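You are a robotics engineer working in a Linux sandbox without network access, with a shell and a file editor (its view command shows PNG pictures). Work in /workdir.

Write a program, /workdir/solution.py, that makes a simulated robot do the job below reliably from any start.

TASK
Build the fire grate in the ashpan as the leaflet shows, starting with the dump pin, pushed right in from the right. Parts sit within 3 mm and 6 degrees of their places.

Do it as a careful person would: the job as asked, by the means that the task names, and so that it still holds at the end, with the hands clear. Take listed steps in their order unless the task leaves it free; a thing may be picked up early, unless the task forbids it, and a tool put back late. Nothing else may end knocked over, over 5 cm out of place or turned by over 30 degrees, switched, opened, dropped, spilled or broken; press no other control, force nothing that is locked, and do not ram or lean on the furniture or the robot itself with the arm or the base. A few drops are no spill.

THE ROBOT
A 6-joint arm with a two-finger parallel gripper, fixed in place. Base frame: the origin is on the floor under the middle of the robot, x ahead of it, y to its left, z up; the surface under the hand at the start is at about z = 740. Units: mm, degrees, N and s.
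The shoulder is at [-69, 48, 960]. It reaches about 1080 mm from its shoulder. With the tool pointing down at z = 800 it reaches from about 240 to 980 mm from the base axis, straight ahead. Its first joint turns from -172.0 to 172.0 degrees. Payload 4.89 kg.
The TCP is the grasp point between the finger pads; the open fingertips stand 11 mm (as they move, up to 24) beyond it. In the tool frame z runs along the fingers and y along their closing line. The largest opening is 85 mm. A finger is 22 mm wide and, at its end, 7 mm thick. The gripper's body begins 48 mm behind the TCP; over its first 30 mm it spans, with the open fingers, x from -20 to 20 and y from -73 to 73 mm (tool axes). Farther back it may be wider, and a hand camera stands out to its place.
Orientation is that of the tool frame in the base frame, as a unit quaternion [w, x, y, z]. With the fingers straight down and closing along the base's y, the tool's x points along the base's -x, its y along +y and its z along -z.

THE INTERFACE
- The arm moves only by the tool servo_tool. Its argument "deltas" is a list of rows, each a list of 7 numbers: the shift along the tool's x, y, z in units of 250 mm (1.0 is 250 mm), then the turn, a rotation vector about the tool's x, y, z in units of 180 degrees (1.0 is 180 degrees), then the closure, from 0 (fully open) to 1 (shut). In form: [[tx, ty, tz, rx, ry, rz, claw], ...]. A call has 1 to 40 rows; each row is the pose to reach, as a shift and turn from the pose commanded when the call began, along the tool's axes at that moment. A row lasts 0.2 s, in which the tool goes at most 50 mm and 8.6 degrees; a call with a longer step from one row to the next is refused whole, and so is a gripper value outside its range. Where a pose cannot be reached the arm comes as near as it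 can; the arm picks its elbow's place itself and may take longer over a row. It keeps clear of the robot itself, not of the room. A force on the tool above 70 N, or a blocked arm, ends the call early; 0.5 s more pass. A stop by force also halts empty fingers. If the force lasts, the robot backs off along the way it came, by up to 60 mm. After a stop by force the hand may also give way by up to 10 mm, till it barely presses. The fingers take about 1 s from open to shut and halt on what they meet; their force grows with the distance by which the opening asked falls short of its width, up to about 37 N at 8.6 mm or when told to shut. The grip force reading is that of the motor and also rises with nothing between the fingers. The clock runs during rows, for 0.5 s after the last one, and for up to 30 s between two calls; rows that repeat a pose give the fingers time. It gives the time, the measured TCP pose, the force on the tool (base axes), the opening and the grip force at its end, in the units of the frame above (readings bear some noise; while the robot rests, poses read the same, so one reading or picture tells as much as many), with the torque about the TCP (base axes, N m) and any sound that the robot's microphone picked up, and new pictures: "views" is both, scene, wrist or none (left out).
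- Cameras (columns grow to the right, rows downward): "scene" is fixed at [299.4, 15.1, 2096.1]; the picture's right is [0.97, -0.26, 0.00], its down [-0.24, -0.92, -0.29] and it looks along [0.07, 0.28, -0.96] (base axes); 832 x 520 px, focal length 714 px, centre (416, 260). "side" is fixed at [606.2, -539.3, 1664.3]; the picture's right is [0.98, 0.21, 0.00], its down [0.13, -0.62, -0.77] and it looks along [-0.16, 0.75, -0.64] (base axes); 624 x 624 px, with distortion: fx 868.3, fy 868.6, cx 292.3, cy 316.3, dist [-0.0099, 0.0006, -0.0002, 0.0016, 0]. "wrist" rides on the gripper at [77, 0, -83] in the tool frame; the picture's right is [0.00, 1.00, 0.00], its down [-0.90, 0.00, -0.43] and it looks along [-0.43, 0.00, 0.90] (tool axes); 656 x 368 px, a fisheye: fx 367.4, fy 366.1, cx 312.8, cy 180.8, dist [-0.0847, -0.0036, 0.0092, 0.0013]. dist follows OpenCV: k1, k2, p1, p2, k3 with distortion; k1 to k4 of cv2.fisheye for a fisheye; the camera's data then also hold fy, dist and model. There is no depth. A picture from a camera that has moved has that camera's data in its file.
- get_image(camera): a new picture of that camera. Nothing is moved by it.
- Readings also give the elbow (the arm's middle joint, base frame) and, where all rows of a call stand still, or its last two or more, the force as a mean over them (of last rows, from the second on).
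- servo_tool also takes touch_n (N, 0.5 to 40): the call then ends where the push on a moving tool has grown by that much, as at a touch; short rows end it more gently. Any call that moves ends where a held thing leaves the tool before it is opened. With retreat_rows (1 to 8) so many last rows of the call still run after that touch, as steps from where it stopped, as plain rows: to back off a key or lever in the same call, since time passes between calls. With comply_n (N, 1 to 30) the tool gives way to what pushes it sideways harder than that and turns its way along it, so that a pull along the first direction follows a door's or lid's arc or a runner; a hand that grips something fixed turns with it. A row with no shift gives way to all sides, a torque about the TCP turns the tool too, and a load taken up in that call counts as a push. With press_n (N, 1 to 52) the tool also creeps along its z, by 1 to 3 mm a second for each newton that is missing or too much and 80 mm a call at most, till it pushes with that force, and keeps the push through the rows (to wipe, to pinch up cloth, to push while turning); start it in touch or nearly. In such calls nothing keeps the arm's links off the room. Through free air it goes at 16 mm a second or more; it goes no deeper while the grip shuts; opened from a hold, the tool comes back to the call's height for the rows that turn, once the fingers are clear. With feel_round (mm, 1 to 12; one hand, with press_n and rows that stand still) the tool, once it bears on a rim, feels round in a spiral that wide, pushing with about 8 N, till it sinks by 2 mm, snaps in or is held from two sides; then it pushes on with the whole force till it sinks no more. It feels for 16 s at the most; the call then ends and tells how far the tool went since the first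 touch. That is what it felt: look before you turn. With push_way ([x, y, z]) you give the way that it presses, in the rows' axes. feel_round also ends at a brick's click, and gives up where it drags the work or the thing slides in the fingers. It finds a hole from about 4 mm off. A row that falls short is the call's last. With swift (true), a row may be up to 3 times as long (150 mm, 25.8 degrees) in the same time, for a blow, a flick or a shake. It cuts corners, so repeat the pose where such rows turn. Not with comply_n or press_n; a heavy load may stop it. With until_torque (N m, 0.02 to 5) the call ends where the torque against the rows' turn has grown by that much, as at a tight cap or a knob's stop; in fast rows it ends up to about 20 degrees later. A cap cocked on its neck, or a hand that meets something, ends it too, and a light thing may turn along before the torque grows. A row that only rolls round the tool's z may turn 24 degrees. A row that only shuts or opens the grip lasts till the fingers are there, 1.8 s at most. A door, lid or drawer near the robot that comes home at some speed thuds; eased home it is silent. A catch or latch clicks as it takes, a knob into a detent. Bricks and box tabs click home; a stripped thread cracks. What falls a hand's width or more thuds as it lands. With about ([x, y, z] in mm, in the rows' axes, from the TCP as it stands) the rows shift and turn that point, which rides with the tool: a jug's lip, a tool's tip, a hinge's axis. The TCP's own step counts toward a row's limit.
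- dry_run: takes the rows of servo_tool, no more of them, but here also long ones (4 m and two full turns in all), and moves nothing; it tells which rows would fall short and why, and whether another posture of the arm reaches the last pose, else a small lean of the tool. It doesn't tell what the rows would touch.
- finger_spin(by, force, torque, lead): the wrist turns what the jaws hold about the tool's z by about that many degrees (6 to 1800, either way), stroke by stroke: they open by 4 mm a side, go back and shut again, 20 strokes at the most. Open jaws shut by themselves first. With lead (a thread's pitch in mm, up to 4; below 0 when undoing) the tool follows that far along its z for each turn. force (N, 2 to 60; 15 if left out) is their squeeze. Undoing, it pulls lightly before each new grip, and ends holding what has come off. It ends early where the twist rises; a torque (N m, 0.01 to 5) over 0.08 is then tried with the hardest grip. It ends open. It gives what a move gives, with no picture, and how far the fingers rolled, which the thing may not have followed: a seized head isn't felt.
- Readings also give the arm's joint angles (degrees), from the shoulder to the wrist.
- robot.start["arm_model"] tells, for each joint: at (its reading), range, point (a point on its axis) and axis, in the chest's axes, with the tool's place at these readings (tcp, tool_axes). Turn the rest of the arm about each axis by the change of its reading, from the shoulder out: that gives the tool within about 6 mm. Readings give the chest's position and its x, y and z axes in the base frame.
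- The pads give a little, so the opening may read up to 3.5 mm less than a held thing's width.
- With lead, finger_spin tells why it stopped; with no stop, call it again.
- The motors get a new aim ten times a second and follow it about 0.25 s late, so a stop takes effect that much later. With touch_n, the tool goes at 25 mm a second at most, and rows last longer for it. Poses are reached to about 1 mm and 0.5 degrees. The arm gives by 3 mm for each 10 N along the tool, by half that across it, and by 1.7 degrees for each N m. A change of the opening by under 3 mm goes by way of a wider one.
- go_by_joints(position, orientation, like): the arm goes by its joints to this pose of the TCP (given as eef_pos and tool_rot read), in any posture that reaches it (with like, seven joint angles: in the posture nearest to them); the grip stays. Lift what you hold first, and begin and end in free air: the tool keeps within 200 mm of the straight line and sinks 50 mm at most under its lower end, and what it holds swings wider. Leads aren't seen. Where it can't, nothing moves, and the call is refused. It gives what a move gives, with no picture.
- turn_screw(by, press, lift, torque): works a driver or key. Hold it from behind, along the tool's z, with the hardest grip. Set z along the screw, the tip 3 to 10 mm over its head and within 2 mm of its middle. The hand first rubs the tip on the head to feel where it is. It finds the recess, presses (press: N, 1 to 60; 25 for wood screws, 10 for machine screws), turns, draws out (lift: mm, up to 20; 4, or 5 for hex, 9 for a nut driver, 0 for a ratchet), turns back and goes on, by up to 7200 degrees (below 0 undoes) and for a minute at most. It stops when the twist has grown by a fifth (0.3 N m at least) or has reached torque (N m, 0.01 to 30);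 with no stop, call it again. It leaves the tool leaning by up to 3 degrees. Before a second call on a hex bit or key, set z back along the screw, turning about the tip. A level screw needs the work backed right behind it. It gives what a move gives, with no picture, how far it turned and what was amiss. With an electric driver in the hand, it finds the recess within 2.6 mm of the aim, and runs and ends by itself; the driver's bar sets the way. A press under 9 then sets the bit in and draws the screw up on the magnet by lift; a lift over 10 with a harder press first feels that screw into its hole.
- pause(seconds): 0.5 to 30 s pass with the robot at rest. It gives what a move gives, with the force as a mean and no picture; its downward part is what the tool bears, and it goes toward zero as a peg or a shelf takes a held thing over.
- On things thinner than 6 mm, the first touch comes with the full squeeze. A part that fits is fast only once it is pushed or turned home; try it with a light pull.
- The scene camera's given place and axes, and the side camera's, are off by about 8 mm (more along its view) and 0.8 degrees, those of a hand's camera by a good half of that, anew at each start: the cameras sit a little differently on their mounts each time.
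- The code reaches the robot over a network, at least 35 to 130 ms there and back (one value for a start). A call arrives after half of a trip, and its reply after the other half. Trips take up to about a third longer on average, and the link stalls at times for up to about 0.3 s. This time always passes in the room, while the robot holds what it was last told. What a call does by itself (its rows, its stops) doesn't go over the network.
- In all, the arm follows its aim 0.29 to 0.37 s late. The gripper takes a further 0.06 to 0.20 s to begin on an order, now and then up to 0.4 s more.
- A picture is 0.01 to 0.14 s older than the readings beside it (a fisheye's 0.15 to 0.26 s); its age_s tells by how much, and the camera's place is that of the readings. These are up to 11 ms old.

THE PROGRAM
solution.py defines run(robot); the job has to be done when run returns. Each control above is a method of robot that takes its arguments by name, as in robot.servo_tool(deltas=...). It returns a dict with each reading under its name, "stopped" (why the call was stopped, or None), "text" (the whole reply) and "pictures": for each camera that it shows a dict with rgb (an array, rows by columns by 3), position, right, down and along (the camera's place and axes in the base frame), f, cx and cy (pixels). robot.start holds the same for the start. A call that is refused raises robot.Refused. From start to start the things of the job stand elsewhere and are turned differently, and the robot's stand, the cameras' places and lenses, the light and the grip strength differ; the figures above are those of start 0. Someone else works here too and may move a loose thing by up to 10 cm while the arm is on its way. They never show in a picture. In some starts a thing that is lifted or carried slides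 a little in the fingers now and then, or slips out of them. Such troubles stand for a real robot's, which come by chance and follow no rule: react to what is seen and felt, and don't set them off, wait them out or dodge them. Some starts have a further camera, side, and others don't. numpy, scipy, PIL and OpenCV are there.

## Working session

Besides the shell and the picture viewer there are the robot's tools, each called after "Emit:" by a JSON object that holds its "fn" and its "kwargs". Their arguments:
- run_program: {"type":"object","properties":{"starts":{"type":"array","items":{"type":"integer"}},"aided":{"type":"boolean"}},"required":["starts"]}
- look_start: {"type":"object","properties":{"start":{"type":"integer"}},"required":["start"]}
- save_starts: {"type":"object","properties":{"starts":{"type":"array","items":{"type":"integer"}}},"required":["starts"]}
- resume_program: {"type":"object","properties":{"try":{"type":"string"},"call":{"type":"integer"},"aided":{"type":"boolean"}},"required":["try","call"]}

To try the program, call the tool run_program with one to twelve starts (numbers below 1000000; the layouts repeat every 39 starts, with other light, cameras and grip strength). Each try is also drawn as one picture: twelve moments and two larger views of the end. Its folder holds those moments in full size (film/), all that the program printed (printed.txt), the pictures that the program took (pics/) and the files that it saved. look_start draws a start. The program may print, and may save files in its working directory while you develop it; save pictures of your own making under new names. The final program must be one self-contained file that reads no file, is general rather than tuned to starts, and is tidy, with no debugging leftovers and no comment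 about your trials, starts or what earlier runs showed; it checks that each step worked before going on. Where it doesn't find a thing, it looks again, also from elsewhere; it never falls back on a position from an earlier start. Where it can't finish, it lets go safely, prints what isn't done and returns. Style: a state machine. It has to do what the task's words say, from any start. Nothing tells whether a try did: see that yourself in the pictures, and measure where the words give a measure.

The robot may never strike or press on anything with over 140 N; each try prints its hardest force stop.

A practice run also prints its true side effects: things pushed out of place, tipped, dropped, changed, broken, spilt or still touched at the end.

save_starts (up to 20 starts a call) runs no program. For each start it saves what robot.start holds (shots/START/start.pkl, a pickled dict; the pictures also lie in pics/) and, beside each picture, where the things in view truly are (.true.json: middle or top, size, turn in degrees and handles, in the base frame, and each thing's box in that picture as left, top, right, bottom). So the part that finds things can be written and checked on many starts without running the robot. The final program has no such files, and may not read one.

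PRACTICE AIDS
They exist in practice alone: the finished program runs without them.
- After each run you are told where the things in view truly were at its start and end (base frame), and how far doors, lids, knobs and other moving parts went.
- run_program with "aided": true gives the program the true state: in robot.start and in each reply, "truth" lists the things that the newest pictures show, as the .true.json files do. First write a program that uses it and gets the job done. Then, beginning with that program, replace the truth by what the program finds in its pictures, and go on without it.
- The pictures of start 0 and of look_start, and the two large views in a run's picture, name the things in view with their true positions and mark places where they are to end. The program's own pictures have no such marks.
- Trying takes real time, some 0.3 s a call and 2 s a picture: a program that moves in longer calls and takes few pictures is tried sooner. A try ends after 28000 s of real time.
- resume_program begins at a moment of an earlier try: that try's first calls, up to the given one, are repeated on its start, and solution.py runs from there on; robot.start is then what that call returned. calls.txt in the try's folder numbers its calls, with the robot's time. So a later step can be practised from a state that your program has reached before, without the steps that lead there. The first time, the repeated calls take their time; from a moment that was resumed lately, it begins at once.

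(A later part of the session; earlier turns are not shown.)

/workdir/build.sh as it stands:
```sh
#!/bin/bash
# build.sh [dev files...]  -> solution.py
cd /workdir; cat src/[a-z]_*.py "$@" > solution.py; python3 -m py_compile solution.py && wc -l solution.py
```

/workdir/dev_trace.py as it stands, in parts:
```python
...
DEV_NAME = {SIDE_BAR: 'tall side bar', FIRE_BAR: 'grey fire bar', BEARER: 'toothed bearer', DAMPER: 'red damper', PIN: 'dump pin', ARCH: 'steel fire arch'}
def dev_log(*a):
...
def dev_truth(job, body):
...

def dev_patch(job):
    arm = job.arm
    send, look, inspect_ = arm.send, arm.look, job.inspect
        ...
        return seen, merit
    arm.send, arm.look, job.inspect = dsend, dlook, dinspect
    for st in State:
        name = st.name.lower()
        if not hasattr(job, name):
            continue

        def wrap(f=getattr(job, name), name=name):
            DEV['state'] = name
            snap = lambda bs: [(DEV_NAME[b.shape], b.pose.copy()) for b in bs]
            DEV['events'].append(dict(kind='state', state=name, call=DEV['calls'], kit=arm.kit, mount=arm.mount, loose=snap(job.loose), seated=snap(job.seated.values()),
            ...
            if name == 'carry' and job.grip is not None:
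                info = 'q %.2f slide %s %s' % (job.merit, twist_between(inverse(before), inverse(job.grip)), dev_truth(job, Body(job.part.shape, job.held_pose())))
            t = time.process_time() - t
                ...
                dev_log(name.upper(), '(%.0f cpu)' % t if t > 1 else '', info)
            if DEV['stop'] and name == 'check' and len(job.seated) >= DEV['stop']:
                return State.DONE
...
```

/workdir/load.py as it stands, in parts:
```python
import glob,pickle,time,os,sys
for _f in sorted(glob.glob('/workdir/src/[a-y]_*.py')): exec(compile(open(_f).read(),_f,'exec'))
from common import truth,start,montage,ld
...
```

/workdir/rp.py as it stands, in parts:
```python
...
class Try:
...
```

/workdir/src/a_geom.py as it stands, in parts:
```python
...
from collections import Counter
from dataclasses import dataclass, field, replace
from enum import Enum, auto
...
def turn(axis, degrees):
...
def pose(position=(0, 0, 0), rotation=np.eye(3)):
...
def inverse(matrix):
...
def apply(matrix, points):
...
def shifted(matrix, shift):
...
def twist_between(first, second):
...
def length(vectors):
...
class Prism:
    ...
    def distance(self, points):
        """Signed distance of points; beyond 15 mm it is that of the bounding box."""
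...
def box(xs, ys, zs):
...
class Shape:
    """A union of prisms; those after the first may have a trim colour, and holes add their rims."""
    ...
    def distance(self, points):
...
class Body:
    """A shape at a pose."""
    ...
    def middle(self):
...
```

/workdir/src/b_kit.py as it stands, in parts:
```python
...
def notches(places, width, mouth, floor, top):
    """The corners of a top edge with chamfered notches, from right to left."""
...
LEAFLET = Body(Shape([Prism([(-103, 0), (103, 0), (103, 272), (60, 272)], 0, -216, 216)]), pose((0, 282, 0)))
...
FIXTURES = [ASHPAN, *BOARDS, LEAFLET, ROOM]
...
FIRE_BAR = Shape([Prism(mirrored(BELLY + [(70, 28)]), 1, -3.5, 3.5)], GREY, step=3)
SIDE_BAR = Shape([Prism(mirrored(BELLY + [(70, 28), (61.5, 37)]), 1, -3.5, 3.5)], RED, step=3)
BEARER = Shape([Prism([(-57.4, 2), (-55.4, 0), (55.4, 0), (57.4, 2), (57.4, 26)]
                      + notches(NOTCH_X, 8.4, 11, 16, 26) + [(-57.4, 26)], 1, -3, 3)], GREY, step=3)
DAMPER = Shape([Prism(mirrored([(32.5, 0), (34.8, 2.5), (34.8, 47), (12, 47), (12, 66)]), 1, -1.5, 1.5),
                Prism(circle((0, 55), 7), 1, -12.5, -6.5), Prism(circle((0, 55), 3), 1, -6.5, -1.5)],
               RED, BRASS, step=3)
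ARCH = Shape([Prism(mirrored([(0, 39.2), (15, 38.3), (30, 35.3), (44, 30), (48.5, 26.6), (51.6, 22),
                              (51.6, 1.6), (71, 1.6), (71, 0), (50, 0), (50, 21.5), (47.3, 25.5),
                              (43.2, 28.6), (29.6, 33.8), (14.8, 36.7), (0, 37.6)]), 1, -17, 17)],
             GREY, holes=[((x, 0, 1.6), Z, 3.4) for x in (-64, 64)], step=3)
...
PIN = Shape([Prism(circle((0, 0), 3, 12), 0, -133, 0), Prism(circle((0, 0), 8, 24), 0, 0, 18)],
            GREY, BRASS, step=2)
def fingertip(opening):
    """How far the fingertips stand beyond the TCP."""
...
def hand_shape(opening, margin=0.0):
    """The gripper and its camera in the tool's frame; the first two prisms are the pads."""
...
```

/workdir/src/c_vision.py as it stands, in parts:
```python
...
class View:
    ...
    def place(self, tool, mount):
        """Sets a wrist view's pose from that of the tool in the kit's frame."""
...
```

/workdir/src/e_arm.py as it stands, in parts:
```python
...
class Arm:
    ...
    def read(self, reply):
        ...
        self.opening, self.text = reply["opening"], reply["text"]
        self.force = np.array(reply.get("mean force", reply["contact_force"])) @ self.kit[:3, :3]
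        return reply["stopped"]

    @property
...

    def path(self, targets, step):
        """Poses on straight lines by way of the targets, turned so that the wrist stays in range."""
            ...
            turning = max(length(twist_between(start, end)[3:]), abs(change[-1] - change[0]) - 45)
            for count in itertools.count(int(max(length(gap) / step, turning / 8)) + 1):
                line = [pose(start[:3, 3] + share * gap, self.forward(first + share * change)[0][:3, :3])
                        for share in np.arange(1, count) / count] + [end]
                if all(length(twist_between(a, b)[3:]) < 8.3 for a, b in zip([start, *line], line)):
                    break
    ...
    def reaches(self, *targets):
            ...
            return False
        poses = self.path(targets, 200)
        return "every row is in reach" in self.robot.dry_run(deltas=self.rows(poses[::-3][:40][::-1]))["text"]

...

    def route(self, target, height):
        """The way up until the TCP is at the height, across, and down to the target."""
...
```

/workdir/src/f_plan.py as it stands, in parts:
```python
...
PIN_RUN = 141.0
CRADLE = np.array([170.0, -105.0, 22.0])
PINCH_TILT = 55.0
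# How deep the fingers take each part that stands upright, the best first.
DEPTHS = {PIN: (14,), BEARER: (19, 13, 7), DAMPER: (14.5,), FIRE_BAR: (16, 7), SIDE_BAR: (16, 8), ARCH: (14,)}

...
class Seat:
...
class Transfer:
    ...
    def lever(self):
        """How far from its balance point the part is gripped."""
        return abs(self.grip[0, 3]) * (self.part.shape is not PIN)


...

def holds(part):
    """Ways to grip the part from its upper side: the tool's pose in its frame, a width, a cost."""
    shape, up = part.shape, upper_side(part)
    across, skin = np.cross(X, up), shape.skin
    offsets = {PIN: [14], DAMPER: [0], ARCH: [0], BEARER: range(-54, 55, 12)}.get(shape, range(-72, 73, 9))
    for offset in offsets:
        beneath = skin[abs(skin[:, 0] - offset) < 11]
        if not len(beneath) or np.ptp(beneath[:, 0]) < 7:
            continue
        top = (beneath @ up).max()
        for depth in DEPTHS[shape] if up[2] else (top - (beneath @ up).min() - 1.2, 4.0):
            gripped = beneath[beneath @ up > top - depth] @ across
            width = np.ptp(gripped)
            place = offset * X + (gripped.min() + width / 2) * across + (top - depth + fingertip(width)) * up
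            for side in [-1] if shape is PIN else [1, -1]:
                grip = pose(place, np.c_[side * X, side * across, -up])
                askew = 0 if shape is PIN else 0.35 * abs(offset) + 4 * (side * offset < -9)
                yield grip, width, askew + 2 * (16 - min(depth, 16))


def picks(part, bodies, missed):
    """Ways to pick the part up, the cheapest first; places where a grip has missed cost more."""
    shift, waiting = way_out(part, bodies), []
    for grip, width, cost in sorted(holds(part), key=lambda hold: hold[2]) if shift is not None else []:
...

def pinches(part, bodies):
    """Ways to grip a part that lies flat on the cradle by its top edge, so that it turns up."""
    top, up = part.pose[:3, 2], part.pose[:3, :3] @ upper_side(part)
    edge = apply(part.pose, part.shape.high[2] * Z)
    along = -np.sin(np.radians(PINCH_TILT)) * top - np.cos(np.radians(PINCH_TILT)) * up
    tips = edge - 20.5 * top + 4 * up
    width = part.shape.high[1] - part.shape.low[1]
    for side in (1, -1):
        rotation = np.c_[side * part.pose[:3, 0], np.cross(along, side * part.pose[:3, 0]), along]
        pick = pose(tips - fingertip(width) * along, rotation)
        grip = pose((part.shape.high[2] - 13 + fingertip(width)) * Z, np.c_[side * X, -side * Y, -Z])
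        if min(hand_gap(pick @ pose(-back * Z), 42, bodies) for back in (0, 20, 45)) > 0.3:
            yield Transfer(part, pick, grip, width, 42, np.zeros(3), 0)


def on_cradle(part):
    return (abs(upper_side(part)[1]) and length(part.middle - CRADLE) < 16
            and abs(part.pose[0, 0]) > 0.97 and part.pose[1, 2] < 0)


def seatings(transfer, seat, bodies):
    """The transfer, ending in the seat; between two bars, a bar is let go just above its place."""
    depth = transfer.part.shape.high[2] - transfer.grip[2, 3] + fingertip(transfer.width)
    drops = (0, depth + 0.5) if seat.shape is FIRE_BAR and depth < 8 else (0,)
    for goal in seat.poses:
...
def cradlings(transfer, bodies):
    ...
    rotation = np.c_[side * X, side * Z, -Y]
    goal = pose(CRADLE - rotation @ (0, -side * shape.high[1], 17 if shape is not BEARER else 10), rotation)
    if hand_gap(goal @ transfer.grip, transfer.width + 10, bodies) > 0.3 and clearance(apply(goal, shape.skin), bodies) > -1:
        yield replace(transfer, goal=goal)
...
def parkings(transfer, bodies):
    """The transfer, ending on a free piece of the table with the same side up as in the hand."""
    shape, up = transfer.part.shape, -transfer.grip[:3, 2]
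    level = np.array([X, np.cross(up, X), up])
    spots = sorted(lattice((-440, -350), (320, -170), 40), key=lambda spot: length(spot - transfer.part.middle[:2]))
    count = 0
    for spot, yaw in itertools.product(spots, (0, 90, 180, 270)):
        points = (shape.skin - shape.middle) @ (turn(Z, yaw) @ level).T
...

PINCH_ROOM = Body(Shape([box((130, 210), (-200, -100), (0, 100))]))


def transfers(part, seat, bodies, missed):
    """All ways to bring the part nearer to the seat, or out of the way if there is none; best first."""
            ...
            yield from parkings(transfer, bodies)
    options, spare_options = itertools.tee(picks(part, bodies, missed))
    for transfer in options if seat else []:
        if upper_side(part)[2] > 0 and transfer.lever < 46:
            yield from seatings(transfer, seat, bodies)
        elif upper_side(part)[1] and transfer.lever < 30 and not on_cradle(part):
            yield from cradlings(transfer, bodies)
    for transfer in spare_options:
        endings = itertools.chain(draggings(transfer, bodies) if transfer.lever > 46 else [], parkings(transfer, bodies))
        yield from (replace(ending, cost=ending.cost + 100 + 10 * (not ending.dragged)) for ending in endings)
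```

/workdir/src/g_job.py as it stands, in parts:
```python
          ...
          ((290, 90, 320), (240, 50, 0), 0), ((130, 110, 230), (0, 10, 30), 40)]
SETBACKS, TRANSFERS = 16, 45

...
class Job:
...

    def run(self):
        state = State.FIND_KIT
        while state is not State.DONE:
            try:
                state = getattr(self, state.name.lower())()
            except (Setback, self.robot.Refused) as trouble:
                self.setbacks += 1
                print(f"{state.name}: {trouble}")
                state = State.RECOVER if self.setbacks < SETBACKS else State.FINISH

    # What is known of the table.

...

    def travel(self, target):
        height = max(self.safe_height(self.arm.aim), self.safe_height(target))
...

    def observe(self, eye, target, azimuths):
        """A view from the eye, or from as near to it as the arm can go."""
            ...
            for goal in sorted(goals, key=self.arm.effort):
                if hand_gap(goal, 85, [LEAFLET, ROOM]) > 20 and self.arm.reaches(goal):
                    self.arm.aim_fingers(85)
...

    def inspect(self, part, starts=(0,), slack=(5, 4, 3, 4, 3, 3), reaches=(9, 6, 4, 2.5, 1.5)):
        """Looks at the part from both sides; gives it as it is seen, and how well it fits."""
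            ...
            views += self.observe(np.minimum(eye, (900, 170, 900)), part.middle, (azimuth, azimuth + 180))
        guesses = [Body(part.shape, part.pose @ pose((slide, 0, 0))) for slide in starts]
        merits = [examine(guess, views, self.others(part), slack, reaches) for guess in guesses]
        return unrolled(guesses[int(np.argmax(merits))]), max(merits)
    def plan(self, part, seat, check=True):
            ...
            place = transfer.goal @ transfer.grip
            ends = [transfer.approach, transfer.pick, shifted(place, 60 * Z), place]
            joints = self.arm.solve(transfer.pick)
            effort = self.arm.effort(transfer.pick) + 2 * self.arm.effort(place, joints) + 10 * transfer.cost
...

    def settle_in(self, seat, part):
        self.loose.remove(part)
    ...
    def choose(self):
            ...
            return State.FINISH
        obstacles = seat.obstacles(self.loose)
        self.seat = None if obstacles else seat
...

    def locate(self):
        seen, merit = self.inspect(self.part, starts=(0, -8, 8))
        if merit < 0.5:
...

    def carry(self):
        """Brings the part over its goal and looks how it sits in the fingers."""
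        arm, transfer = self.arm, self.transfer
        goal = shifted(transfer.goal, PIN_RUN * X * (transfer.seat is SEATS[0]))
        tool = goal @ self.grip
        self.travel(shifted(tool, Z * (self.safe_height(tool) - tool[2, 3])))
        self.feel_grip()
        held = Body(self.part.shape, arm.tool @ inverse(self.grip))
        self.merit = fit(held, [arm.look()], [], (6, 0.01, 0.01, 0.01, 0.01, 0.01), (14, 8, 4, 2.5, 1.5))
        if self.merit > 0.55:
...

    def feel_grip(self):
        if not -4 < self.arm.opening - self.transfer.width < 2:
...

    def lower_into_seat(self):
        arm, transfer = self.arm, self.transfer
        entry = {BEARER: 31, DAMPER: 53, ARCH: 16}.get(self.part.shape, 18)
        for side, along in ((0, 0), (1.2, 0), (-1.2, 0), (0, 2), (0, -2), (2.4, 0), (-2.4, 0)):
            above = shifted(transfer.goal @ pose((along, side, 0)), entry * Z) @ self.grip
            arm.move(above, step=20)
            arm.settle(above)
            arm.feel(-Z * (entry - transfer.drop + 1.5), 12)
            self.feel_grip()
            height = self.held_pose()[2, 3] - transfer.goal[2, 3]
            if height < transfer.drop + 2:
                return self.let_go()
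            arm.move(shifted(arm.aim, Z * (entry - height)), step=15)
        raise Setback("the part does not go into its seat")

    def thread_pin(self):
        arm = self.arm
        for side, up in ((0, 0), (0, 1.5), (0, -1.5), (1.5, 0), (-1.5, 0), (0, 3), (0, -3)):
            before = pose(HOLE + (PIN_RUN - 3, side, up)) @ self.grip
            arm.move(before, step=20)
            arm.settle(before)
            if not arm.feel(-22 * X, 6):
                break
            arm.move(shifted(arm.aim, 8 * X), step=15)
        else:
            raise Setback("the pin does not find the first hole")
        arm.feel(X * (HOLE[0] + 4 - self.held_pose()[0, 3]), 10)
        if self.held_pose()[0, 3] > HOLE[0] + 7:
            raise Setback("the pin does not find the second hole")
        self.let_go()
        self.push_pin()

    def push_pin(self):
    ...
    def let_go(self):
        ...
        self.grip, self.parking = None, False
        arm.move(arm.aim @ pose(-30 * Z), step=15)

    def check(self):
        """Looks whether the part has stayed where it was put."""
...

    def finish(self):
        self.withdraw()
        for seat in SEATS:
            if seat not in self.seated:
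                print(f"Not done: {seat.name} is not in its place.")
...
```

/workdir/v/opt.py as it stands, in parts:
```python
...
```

```bash
cd /workdir; cat > slides.py <<'E'
import sys,re,glob,numpy as np
for f in sorted(glob.glob('runs/%s_start*/trace.txt'%sys.argv[1])):
    prev=None;n=0;out=[]
    for l in open(f):
        m=re.match(r'(\d+) \d+s T (\w+) \[([^\]]*)\] (\d+) z (-?\d+) op ([\d.]+)',l)
        if 'inspect' in l: name=l.split()[4];prev=None
        if m and float(m[6])>1:
            c=np.array(m[3].split(),float);t=int(m[4])
            if prev is None: n+=1
            elif np.abs(c-prev[0]).max()>1.6: out.append('  call %s %s %s %s->%s tilt %d->%d z %s'%(m[1],name,m[2],prev[0],c,prev[1],t,m[5]))
            prev=c,t
        elif m and prev is not None and m[2] in('carry','grasp'): out.append('  call %s %s %s LOST'%(m[1],name,m[2]));prev=None
    print(f.split('/')[1],n,'carries');print(*out,sep='\n') if out else 0
E
python3 slides.py 013; grep -n "w 7.0 op 42" -A22 runs/013_start0/trace.txt | cut -c1-170 | head -30; grep CARRY runs/013_start*/trace.txt | sed 's/runs.013_//;s/.trace.txt//' | cut -c1-100
```

```text
013_start0 15 carries
013_start13 3 carries
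013_start2 1 carries
013_start28 0 carries
013_start4 4 carries
  call 136 bearer insert [-30.5   0.3  24.5]->[-30.1  -0.1  16.9] tilt 1->13 z 75
  call 144 bearer insert [-30.7  -0.4  16.5]->[-30.2  -0.6  13.6] tilt 12->17 z 68
013_start6 0 carries
122:338 478s LOCATE (2 cpu) grip [0 0 39][180 0 0] w 7.0 op 42.0 cost 0 out [0 0 0] goal [100 -237.5 0][0 0 180] drop 0.0
123-347 496s T grasp [1.5 -1.5 32.4] 51 z 42 op 7.1
124-348 499s T grasp [1.7 -1.4 32.9] 52 z 67 op 7.1
125-349 502s T carry [0.7 -0.9 32.7] 6 z 126 op 7.1
126-350 502s CARRY q 0.53 slide [0 0 0 0 0 0] T-est [-0.4 -0.9 -7.6] yaw 0 tilt 6
127-351 503s T set_down [0.7 -0.7 32.2] 6 z 49 op 7.1
128-352 505s T set_down [1.3 -1.2 32.7] 6 z 49 op 7.1
129-353 506s T set_down [1.2 -1.3 32] 5 z 49 op 7.1
130-354 507s T set_down [1.1 -1.4 32] 5 z 48 op 7.1
131-354 507s feel 6 [99.7 -237.8 48][180 1 180] F [0 -0.6 -0.2] op 7.1 STOP 
132-356 509s CHOOSE (1 cpu) 
133-362 515s inspect grey fire bar q 0.87 [99.1 -238.8 -0.6][-1 0 179] moved [0.9 1.3 -0.6 -0.5 0.1 -0.6] T-est [-0.1 -0.1 0.6] yaw -0 tilt 0
134-364 515s LOCATE (2 cpu) grip [0 0 45][180 0 0] w 7.0 op 21.0 cost 18 out [0 0 0] goal [6 0 40][0 0 -90] drop 7.5
135-370 528s T grasp [-0.2 0 30] 1 z 44 op 6.6
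136-371 531s T grasp [-0.2 0 29.4] 1 z 70 op 6.6
137-372 534s T carry [-0.6 0.3 29.4] 0 z 131 op 6.6
138-373 534s CARRY q 0.74 slide [0.4 0 0 0 0 0] T-est [-0.3 0.7 0.2] yaw 0 tilt 0
139-374 536s T insert [-0.6 0 30.1] 0 z 102 op 6.6
140-375 538s T insert [0.4 -0.3 29.6] 0 z 91 op 6.6
141-384 549s inspect grey fire bar q 0.92 [6.5 1 39.6][0 0 -90] moved [-1 0.5 -0.4 -0.3 0.3 0] T-est [-0.1 -0.2 0.4] yaw -0 tilt 0
142-384 549s CHOOSE (2 cpu) 
143-391 561s inspect tall side bar q 0.95 [-280.1 -34.5 10][0 0 90] moved [-0.1 0.1 -0.9 0.3 0.3 -0.1] T-est [-0.6 -0.2 -0.5] yaw -0 tilt 0
144-393 561s LOCATE (1 cpu) grip [0 0 53][-180 0 -180] w 7.0 op 21.0 cost 16 out [0 0 0] goal [-42 0 40][0 0 90] drop 0.0
start0:60 72s CARRY q 0.81 slide [2.3 0 0 0 0 0] T-est [0.4 -0.1 -0.8] yaw 0 tilt 0
start0:92 127s CARRY q 0.73 slide [0.2 0 0 0 0 0] T-est [-0.3 -0.6 0.3] yaw 0 tilt 0
start0:118 162s CARRY q 0.44 slide [0 0 0 0 0 0] T-est [-0.3 0.5 -0.7] yaw -0 tilt 0
start0:145 196s CARRY q 0.59 slide [-2.5 0 0 0 0 0] T-est [2.3 0.1 2.1] yaw -0 tilt 0
start0:174 240s CARRY q 0.69 slide [-0.4 0 0 0 0 0] T-est [0.1 0.7 0.3] yaw -0 tilt 0
start0:206 288s CARRY q 0.71 slide [-0.4 0 0 0 0 0] T-est [-0.1 -0.2 -0.4] yaw -0 tilt 0
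start0:237 333s CARRY q 0.78 slide [-0.7 0 0 0 0 0] T-est [0.4 0.2 -0.1] yaw -0 tilt 0
start0:265 380s CARRY q 0.89 slide [-0.3 0 0 0 0 0] T-est [0.6 0.2 -0.3] yaw -1 tilt 0
start0:294 423s CARRY q 0.87 slide [-0.2 0 0 0 0 0] T-est [0.2 0.1 0.4] yaw -0 tilt 0
start0:324 466s CARRY q 0.97 slide [-0.3 0 0 0 0 0] T-est [-0.6 -0.5 0.2] yaw -19 tilt 89
start0:350 502s CARRY q 0.53 slide [0 0 0 0 0 0] T-est [-0.4 -0.9 -7.6] yaw 0 tilt 6
start0:373 534s CARRY q 0.74 slide [0.4 0 0 0 0 0] T-est [-0.3 0.7 0.2] yaw 0 tilt 0
start0:402 579s CARRY q 1.00 slide [-0.8 0 0 0 0 0] T-est [-0.2 0.7 -0.4] yaw 0 tilt 0
start0:431 623s CARRY q 0.90 slide [-0.4 0 0 0 0 0] T-est [-0.1 0.3 -0.3] yaw -0 tilt 1
start0:469 674s CARRY q 0.70 slide [0.3 0 0 0 0 0] T-est [0.3 0.2 -0.6] yaw 0 tilt 1
start13:58 76s CARRY q 0.87 slide [2.3 0 0 0 0 0] T-est [-1.1 0 0.8] yaw 0 tilt 1
start13:87 130s CARRY q 0.54 slide [0 0 0 0 0 0] T-est [0 0.7 -0.3] yaw -0 tilt 0
start13:111 170s CARRY q 0.59 slide [-0.8 0 0 0 0 0] T-est [0.2 -0.6 -1.2] yaw 0 tilt 1
start2:63 74s CARRY q 1.00 slide [0.3 0 0 0 0 0] T-est [-0.2 0.3 0.8] yaw 0 tilt 0
start4:56 61s CARRY q 0.81 slide [0.7 0 0 0 0 0] T-est [-0.9 -0.1 0.3] yaw 0 tilt 0
start4:76 92s CARRY q 0.87 slide [2.2 0 0 0 0 0] T-est [0.3 -0.2 -0.2] yaw 0 tilt 67
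start4:105 139s CARRY q 0.69 slide [-0.6 0 0 0 0 0] T-est [1 0.4 1.1] yaw 0 tilt 0
start4:132 176s CARRY q 0.62 slide [-1.6 0 0 0 0 0] T-est [1.7 -0.5 -0.1] yaw 0 tilt 0
```

```bash
cd /workdir; sed -n 119,121p runs/013_start0/trace.txt | cut -c1-200; sed -n 344,348p runs/013_start0/calls.txt; cat > dev_probe.py <<'E'

import pickle
np.set_printoptions(precision=1, suppress=True, linewidth=200)
def run(robot):
    st=pickle.loads(bytes.fromhex(ST))
    arm=Arm(robot); arm.kit=st['kit']
    def show(r):
        arm.read(r)
        c,t=min([(apply(inverse(arm.kit),t['centre']),t) for t in r['truth'] if t['name']=='grey fire bar'],key=lambda e:length(e[0]-CRADLE))
        print('op',arm.opening,'bar',c,t['tilt'],'in tool',apply(inverse(arm.tool),c),'tool',arm.tool[:3,3],'F',arm.force)
    show(robot.start)
    for op in (37,32,27,22,17,12,0):
        arm.aim_fingers(op)
        show(robot.servo_tool(deltas=[[0,0,0,0,0,0,arm.closure]]*2,views='wrist' if op==37 else 'none'))
E
python3 - <<'E'
from rp import *
T=Try('013_start0')
open('v/st.py','w').write('ST=%r\n'%pickle.dumps(dict(kit=T.kit)).hex())
E
./build.sh v/st.py dev_probe.py
```

```text
326 469s feel 6 [142.4 -101.7 47][180 0 180] F [-0.8 -0.2 0.7] op 28.0 STOP 
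328 472s CHOOSE (1 cpu) 
334 478s inspect grey fire bar q 0.81 [169.5 -87.7 25.5][-91 0 180] moved [0.5 0 -0.3 -1.5 0.3 0.1] T-est [-0.4 0.6 -0.1] yaw 1 tilt 90
344 492.0 s servo_tool
345 493.1 s servo_tool
346 494.2 s servo_tool
347 496.1 s servo_tool
348 498.8 s servo_tool
1580 solution.py
```

Emit:
{"fn": "resume_program", "kwargs": {"try": "013_start0", "call": 346, "aided": true}}

```text
start 0: the program ran to its end; ended at 503 s after 7 calls; force stops 0; side effects: none; picture: runs/016_start0/film.png
truly, at the start (base frame, mm): tall side bar middle [272.0, 598.0, 768.0], turned -45.0 degrees; grey fire bar middle [402.0, 677.0, 754.0], turned 16.0 degrees; grey fire bar middle [371.0, 391.0, 743.0], turned -23.0 degrees; grey fire bar middle [293.0, 576.0, 764.0], turned -45.0 degrees; grey fire bar middle [315.0, 555.0, 764.0], turned -45.0 degrees; grey fire bar middle [429.0, 202.0, 754.0], turned 168.0 degrees; grey fire bar middle [380.0, 270.0, 754.0], turned -22.0 degrees; tall side bar middle [336.0, 534.0, 768.0], turned -45.0 degrees; toothed bearer middle [647.0, 315.0, 759.0], turned -45.0 degrees; toothed bearer middle [679.0, 346.0, 759.0], turned -45.0 degrees; red damper middle [707.0, 374.0, 779.0], turned -45.0 degrees; dump pin middle [585.0, 249.0, 748.0], turned -10.0 degrees; steel fire arch middle [83.0, 602.0, 760.0], turned 86.0 degrees
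truly, at the end (base frame, mm): tall side bar middle [272.0, 598.0, 768.0], turned -45.0 degrees; grey fire bar middle [508.0, 410.0, 794.0], turned -45.0 degrees; grey fire bar middle [558.0, 248.0, 754.0], turned -135.0 degrees; grey fire bar middle [474.0, 446.0, 794.0], turned -45.0 degrees; grey fire bar middle [491.0, 428.0, 794.0], turned -45.0 degrees; grey fire bar middle [483.0, 437.0, 794.0], turned 135.0 degrees; grey fire bar middle [517.0, 402.0, 794.0], turned -45.0 degrees; tall side bar middle [336.0, 534.0, 768.0], turned -45.0 degrees; toothed bearer middle [463.0, 392.0, 783.0], turned -45.0 degrees; toothed bearer middle [527.0, 456.0, 783.0], turned -45.0 degrees; red damper middle [434.0, 364.0, 781.0], turned -45.0 degrees; dump pin middle [468.0, 388.0, 767.0], turned -45.0 degrees; steel fire arch middle [83.0, 602.0, 760.0], turned 86.0 degrees; brass hanger nut middle [682.0, 117.0, 745.0], turned -45.0 degrees; steel centre nut middle [739.0, 138.0, 746.0], turned -45.0 degrees; brass hanger nut middle [718.0, 81.0, 745.0], turned -45.0 degrees
op 41.3 bar [ 169.1 -101.2   25. ] 90 in tool [ 0.6 -6.5 21.7] tool [ 169.5 -115.7   42.4] F [ 0.1 -0.4  0.6]
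op 36.7 bar [ 169.1 -101.2   25. ] 90 in tool [ 0.6 -6.5 21.7] tool [ 169.5 -115.7   42.4] F [-0.1 -0.2 -0. ]
op 31.9 bar [ 169.1 -101.2   26. ] 88 in tool [ 0.6 -5.5 21.1] tool [ 169.5 -115.7   42.2] F [-0.   0.1 -0.7]
op 27.2 bar [168.4 -99.1  26. ] 84 in tool [ 1.3 -4.2 22.8] tool [ 169.5 -115.7   42.1] F [-0.  -0.3 -0.5]
op 22.2 bar [169.1 -96.9  27. ] 76 in tool [ 0.7 -3.2 24.2] tool [ 169.6 -115.4   43. ] F [ 0.1 -0.  -0.2]
op 17.5 bar [169.1 -92.7  26. ] 71 in tool [ 0.7 -1.7 28.4] tool [ 169.6 -115.5   42.9] F [ 0.1 -0.3 -0.2]
op 12.4 bar [169.1 -80.   14. ] 3 in tool [ 0.8 -4.8 45.6] tool [ 169.6 -115.5   42.9] F [-0.1  0.2  0.3]
op 0.0 bar [169.1 -80.   14. ] 0 in tool [ 0.8 -4.8 45.6] tool [ 169.6 -115.5   42.9] F [-0.1 -0.2  0.1]
```

```bash
cd /workdir
cat > ed.py <<'E'
def sub(f,a,b):
    f='/workdir/'+(f if '.' in f else __import__('glob').glob('src/'+f+'_*.py',root_dir='/workdir')[0])
    s=open(f).read(); assert s.count(a)==1,(f,s.count(a),a); open(f,'w').write(s.replace(a,b))
def between(f,a,b,new):
    f='/workdir/'+(f if '.' in f else __import__('glob').glob('src/'+f+'_*.py',root_dir='/workdir')[0])
    s=open(f).read(); assert s.count(a)==1,(f,s.count(a),a); i=s.index(a); j=s.index(b,i+1) if b else len(s); open(f,'w').write(s[:i]+new+s[j:])
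E
python3 - <<'E'
from ed import *
# ---- arm
sub('e','''        self.force = np.array(reply.get("mean force", reply["contact_force"])) @ self.kit[:3, :3]
''','''        self.force = np.array(reply.get("mean force", reply["contact_force"])) @ self.kit[:3, :3]
        self.moment = 1000 * np.array(reply["moment"]) @ self.kit[:3, :3]
''')
sub('e','def path(self, targets, step):','def path(self, targets, step, swing=8.0):')
sub('e','turning / 8)) + 1)','turning / swing)) + 1)')
sub('e','[3:]) < 8.3 for a, b','[3:]) < swing + 0.3 for a, b')
sub('e','''        poses = self.path(targets, 200)
        return "every row is in reach" in self.robot.dry_run(deltas=self.rows(poses[::-3][:40][::-1]))["text"]''',
'''        poses = self.path(targets, 150, 30)
        return "every row is in reach" in self.robot.dry_run(deltas=self.rows(poses[:40]))["text"]''')
between('e','    def route(self','    def settle','''    @staticmethod
    def route(start, target, height):
        """The way up until the TCP is at the height, across, and down to the target."""
        low = [end for end in (start, target) if end[2, 3] < height - 1]
        return [shifted(end, Z * (height - end[2, 3])) for end in low] + [target]

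''')
# ---- plan
sub('f','''CRADLE = np.array([170.0, -105.0, 22.0])
PINCH_TILT = 55.0
''','''# A part that lies flat is laid on the cradle's posts, its lower edge over their notches. There
# the fingers take it from the front, so far tilted and with their tips at this place.
CRADLE = np.array([170.0, -100.5, 22.0])
PINCH_TILT, PINCH_TIPS = 55.0, np.array([170.0, -105.5, 27.6])
HEELS = {FIRE_BAR: 6.0, SIDE_BAR: 6.0, BEARER: 0.0}
''')
sub('f','''# How deep the fingers take each part that stands upright, the best first.
''','''# Where along its length, and how deep, the fingers may take each part that stands upright.
OFFSETS = {PIN: (14, -45, -60, -30, -80, -100), BEARER: range(-54, 55, 12), DAMPER: (0,), ARCH: (0,),
           FIRE_BAR: range(-72, 73, 9), SIDE_BAR: range(-72, 73, 9)}
''')
between('f','def holds(part):','def picks(','''def holds(part):
    """Ways to grip the part from its upper side: the tool's pose in its frame, a width, a cost."""
    shape, up = part.shape, upper_side(part)
    across, skin = np.cross(X, up), shape.skin
    for offset in OFFSETS[shape]:
        beneath = skin[abs(skin[:, 0] - offset) < 11]
        if not len(beneath) or np.ptp(beneath[:, 0]) < 7:
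            continue
        top, bottom = (beneath @ up).max(), (beneath @ up).min()
        askew = 0.35 * abs(offset) * (shape is not PIN or offset < 0)
        pitches = (0, 14, -14, 28, -28) if askew < 4 else (0,)
        for depth, pitch in itertools.product(DEPTHS[shape] if up[2] else (top - bottom - 1.2, 4.0), pitches):
            depth = min(depth, top - bottom - 0.5)
            gripped = beneath[beneath @ up > top - depth] @ across
            width, height = np.ptp(gripped), top - depth + 11 * abs(np.sin(np.radians(pitch)))
            for side in (1, -1) if height < top - 3.9 else ():
                tips = pose(offset * X + (gripped.min() + width / 2) * across + height * up,
                            np.c_[side * X, side * across, -up] @ turn(Y, pitch))
                cost = askew + 0.6 * abs(pitch) + 2 * max(16 - top + height, 0) + 2 * (side * offset > 0)
                yield tips @ pose(-fingertip(width) * Z), width, cost


''')
between('f','def pinches(','def seatings(','''def pinches(part, bodies):
    """Ways to grip a part that lies on the cradle by its top edge, so that it turns up."""
    width, heel = part.shape.high[1] - part.shape.low[1], HEELS[part.shape]
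    opening = 17 + part.shape.high[2] - heel
    for side in (1, -1):
        tips = pose(PINCH_TIPS + X * (part.middle[0] - CRADLE[0]), turn(X, PINCH_TILT) @ upright(90 - 90 * side))
        pick, side = tips @ pose(-fingertip(width) * Z), side * np.sign(part.pose[0, 0])
        grip = pose((heel + 8 + fingertip(width)) * Z, upright(90 - 90 * side))
        if min(hand_gap(pick @ pose(-back * Z), opening, bodies) for back in (0, 20, 45)) > 0.3:
            yield Transfer(part, pick, grip, width, opening, np.zeros(3), 0)


def on_cradle(part):
    """Whether the part lies as it should for a pinch."""
    heel = apply(part.pose, HEELS.get(part.shape, 99) * Z) - CRADLE
    return (abs(heel) < (12, 5, 9)).all() and abs(part.pose[0, 0]) > 0.995 and part.pose[1, 2] < -0.7


''')
sub('f','''    depth = transfer.part.shape.high[2] - transfer.grip[2, 3] + fingertip(transfer.width)
''','''    depth = transfer.part.shape.high[2] - Body(hand_shape(round(transfer.width)), transfer.grip).skin[:, 2].min()
''')
sub('f','''    goal = pose(CRADLE - rotation @ (0, -side * shape.high[1], 17 if shape is not BEARER else 10), rotation)
''','''    goal = pose(CRADLE - rotation @ (0, -side * shape.high[1], HEELS[shape]), rotation)
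''')
sub('f','''    shape, up = transfer.part.shape, -transfer.grip[:3, 2]
    level''','''    shape, up = transfer.part.shape, max((Z, -Z, Y, -Y), key=lambda side: -transfer.grip[:3, 2] @ side)
    level''')
sub('f','itertools.product(spots, (0, 90, 180, 270))','itertools.product(spots, (0, 45, -45) if shape is PIN else (0, 90, 180, 270))')
sub('f','''        return abs(self.grip[0, 3]) * (self.part.shape is not PIN)
''','''        return abs(apply(self.grip, fingertip(self.width) * Z)[0]) * (self.part.shape is not PIN)
''')
between('f','    options, spare_options','    for transfer in spare_options','''    options, spare_options = itertools.tee(picks(part, bodies, missed))
    for transfer in options if seat else []:
        if upper_side(part)[2] > 0 and transfer.lever < 46:
            yield from seatings(transfer, seat, bodies) if part.shape is not PIN or transfer.width > 10 else []
        elif upper_side(part)[1] and transfer.lever < 30 and part.shape in HEELS:
            yield from cradlings(transfer, bodies)
''')
sub('f','''    for transfer in spare_options:
''','''    for transfer in spare_options if part.shape is not DAMPER else []:
''')
# ---- job
between('g','    def run(self):','    # What is known','''    def run(self):
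        state = State.FIND_KIT
        while state is not State.DONE:
            try:
                state = getattr(self, state.name.lower())()
            except (Setback, self.robot.Refused) as trouble:
                self.setbacks += 1
                print(f"{state.name}: {trouble}")
                state = State.RECOVER if self.setbacks < SETBACKS else State.FINISH

''')
between('g','    def travel(self','    def observe','''    def way_to(self, target):
        return self.arm.route(self.arm.aim, target, max(self.safe_height(self.arm.aim), self.safe_height(target)))

    def travel(self, target):
        self.arm.move(*self.way_to(target))

''')
sub('g','self.arm.reaches(goal):','self.arm.reaches(*self.way_to(goal)):')
sub('g','starts=(0,), slack','starts=((0, 0),), slack')
sub('g','''        guesses = [Body(part.shape, part.pose @ pose((slide, 0, 0))) for slide in starts]
''','''        middle = pose(part.shape.middle)
        guesses = [Body(part.shape, part.pose @ middle @ pose(slide * X, turn(X, roll)) @ inverse(middle))
                   for slide, roll in starts]
''')
sub('g','self.inspect(self.part, starts=(0, -8, 8))','self.inspect(self.part, starts=[(0, 0), (-8, 0), (8, 0), (0, 16), (0, -16)])')
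sub('g','''            ends = [transfer.approach, transfer.pick, shifted(place, 60 * Z), place]
''','''            ends = [*self.way_to(transfer.approach), transfer.pick,
                    *self.arm.route(shifted(transfer.pick, transfer.way_out), place, 130 * (not transfer.dragged))]
''')
between('g','    def carry(self):','    def feel_grip','''    def carry(self):
        """Brings the part over its goal."""
        transfer = self.transfer
        tool = shifted(transfer.goal, PIN_RUN * X * (transfer.seat is SEATS[0])) @ self.grip
        self.travel(shifted(tool, Z * (self.safe_height(tool) - tool[2, 3])))
        self.feel_grip()
        return State.INSERT if transfer.seat else State.SET_DOWN

''')
between('g','    def lower_into_seat','    def thread_pin','''    def lower_into_seat(self):
        """Lowers the part; where it is held up, it is lifted and tried a little to one side."""
        arm, transfer = self.arm, self.transfer
        clear, engaged = ENTRIES[self.part.shape]
        offsets = [(0, 0), (0, 1.2), (0, -1.2), (1.6, 0), (-1.6, 0), (0, 2.4), (0, -2.4)]
        for _ in range(7):
            along, across = offsets.pop(0)
            above = shifted(transfer.goal @ pose((along, across, 0)), clear * Z) @ self.grip
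            arm.move(above, step=20)
            arm.settle(above)
            force, moment = arm.force, arm.moment
            blocked = arm.feel(-Z * (clear - max(engaged, transfer.drop)), 12)
            end = self.caught_end(arm.force - force, arm.moment - moment)
            if end:
                offsets.insert(0, (along - 1.4 * end, across))
            elif not blocked and not transfer.drop:
                arm.feel(-Z * (engaged + 1.5), 12)
            self.feel_grip()
            height = self.held_pose()[2, 3] - transfer.goal[2, 3]
            if height < transfer.drop + 2 and not end:
                return self.let_go()
            arm.move(shifted(arm.aim, Z * (clear - height)), step=15)
        raise Setback("the part does not go into its seat")

    def caught_end(self, push, moment):
        """The end of the held part, 1 or -1, that alone bears a push from below; else 0."""
        held = self.held_pose()
        moment = (moment + np.cross(self.arm.tool[:3, 3] - held[:3, 3], push)) @ held[:3, 1]
        alone = push[2] > 2.5 and abs(moment) > 25 * push[2] and abs(push @ held[:3, 1]) < 0.5 * push[2]
        return -np.sign(moment) * alone

''')
sub('g','''SETBACKS, TRANSFERS''','''# How high above its seat each part is still clear of it, and how high it has just entered it.
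ENTRIES = {BEARER: (32, 23), DAMPER: (53, 37), FIRE_BAR: (18, 5), SIDE_BAR: (18, 5), ARCH: (17, 8)}
SETBACKS, TRANSFERS''')
sub('g','''        arm.move(arm.aim @ pose(-30 * Z), step=15)
        arm.move(shifted(arm.aim, Z * max(self.safe_height(arm.aim) - arm.aim[2, 3], 10)))
''','''        with suppress(Setback):
            arm.move(arm.aim @ pose(-30 * Z), step=15)
            arm.move(shifted(arm.aim, Z * max(self.safe_height(arm.aim) - arm.aim[2, 3], 10)))
''')
sub('g','''    def finish(self):
        self.withdraw()
''','''    def finish(self):
        with suppress(Setback, self.robot.Refused):
            self.withdraw()
''')
sub('a','from dataclasses','from contextlib import suppress\nfrom dataclasses')
# ---- dev
sub('dev_trace.py','''                info = 'q %.2f slide %s %s' % (job.merit, twist_between(inverse(before), inverse(job.grip)), dev_truth(job, Body(job.part.shape, job.held_pose())))''',
'''                info = dev_truth(job, Body(job.part.shape, job.held_pose())) or '-' ''')
sub('dev_trace.py','''    arm.send, arm.look, job.inspect = dsend, dlook, dinspect
''','''    arm.send, arm.look, job.inspect = dsend, dlook, dinspect
    caught = job.caught_end

    def dcaught(push, moment):
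        end = caught(push, moment)
        dev_log('    entry', push, moment.round(), 'CAUGHT %d' % end if end else '')
        return end
    job.caught_end = dcaught
''')
sub('dev_trace.py','''    dev_patch(job)
''','''    if 'RESUME' in globals():
        st = pickle.loads(bytes.fromhex(RESUME))
        shape = {v: k for k, v in DEV_NAME.items()}
        job.arm.kit, job.arm.mount, job.arm.table_tint, LEAFLET.pose, job.calibrated = st['kit'], st['mount'], st['tint'], st['leaflet'], True
        job.loose = [Body(shape[n], p) for n, p in st['loose']]
        job.seated = {seat: Body(seat.shape, seat.pose) for seat in SEATS for n, p in st['seated'] if np.allclose(p, seat.pose)}
        job.find_kit = lambda: State.CHOOSE
    dev_patch(job)
''')
sub('dev_trace.py',"name == 'check' and len(job.seated)","name == 'check' and len(job.seated)")
open('mkresume.py','w').write('''from rp import *
T=Try(sys.argv[1]);st=[e for e in T.states if e['state']=='choose' and e['call']<=int(sys.argv[2])][-1]
open('v/st.py','w').write('RESUME=%r\\n'%pickle.dumps(dict(st,tint=T.looks[-1]['tint'])).hex());print('resume at call',st['call'])
''')
E
./build.sh dev_trace.py v/opt.py; python3 - <<'E'
from load import *
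for shape in (FIRE_BAR,SIDE_BAR,BEARER):
  for side in (1,-1):
    rotation = np.c_[side*X, side*Z, -Y]
    b=Body(shape,pose(CRADLE - rotation @ (0, -side*shape.high[1], HEELS[shape]), rotation))
    for t in pinches(b,FIXTURES):
        after=t.pick@inverse(t.grip)
        print(on_cradle(b),t.pick[:3,3],t.opening,'gap %.1f %.1f'%(hand_gap(t.pick,t.opening,FIXTURES),hand_gap(t.pick,t.opening,[b])),twist_between(b.pose,after)[3:],apply(after,HEELS[shape]*Z))
E
```

```text
1733 solution.py
True [ 170.   -125.19   41.39] 39.0 gap 3.7 5.2 [-35.   0.   0.] [170.   -98.95  23.01]
True [ 170.   -125.19   41.39] 39.0 gap 3.7 5.2 [-35.  -0.   0.] [170.   -98.95  23.01]
True [ 170.   -125.19   41.39] 39.0 gap 3.7 5.2 [35. -0.  0.] [170.   -98.95  23.01]
True [ 170.   -125.19   41.39] 39.0 gap 3.7 5.2 [35.  0. -0.] [170.   -98.95  23.01]
True [ 170.   -125.19   41.39] 48.0 gap 5.0 4.5 [-35.   0.   0.] [170.   -98.95  23.01]
True [ 170.   -125.19   41.39] 48.0 gap 5.0 4.5 [-35.  -0.   0.] [170.   -98.95  23.01]
True [ 170.   -125.19   41.39] 48.0 gap 5.0 4.5 [35. -0.  0.] [170.   -98.95  23.01]
True [ 170.   -125.19   41.39] 48.0 gap 5.0 4.5 [35.  0. -0.] [170.   -98.95  23.01]
True [ 170.   -125.19   41.39] 43.0 gap 4.2 4.9 [-35.   0.   0.] [170.   -98.95  23.01]
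True [ 170.   -125.19   41.39] 43.0 gap 4.2 4.9 [-35.  -0.   0.] [170.   -98.95  23.01]
True [ 170.   -125.19   41.39] 43.0 gap 4.2 4.9 [35. -0.  0.] [170.   -98.95  23.01]
True [ 170.   -125.19   41.39] 43.0 gap 4.2 4.9 [35.  0. -0.] [170.   -98.95  23.01]
```

```bash
cd /workdir; python3 - <<'E'
from ed import *
sub('f','''

PINCH_ROOM = Body(Shape([box((130, 210), (-200, -100), (0, 100))]))
''','')
sub('f','''HEELS = {''','''PINCH_ROOM = Body(Shape([box((95, 245), (-135, -80), (0, 60)), box((140, 200), (-215, -100), (0, 100))]))
HEELS = {''')
between('g','        obstacles = seat.obstacles','    def locate','''        parts = [part for part in self.loose if part.shape is seat.shape]
        if not parts:
            raise Setback(f"no part was found for {seat.name}")
        obstacles = seat.obstacles(self.loose)
        if not obstacles and not any(upper_side(part)[2] > 0 for part in parts):
            parts = [min(parts, key=lambda part: length(part.middle - CRADLE))]
            obstacles = [part for part in self.loose if part not in parts and PINCH_ROOM.distance(part.skin).min() < 0]
        self.seat = None if obstacles else seat
        options = [self.plan(part, self.seat, check=False) for part in obstacles or parts]
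        if not any(options):
            raise Setback(f"no part can be gripped for {seat.name}")
        self.part = min(filter(None, options), key=lambda transfer: transfer.cost).part
        return State.LOCATE

''')
sub('f','''            yield from cradlings(transfer, bodies)
''','''            yield from (replace(ending, cost=ending.cost + 60) for ending in cradlings(transfer, bodies))
''')
E
./build.sh dev_trace.py v/opt.py
```

```text
1733 solution.py
```

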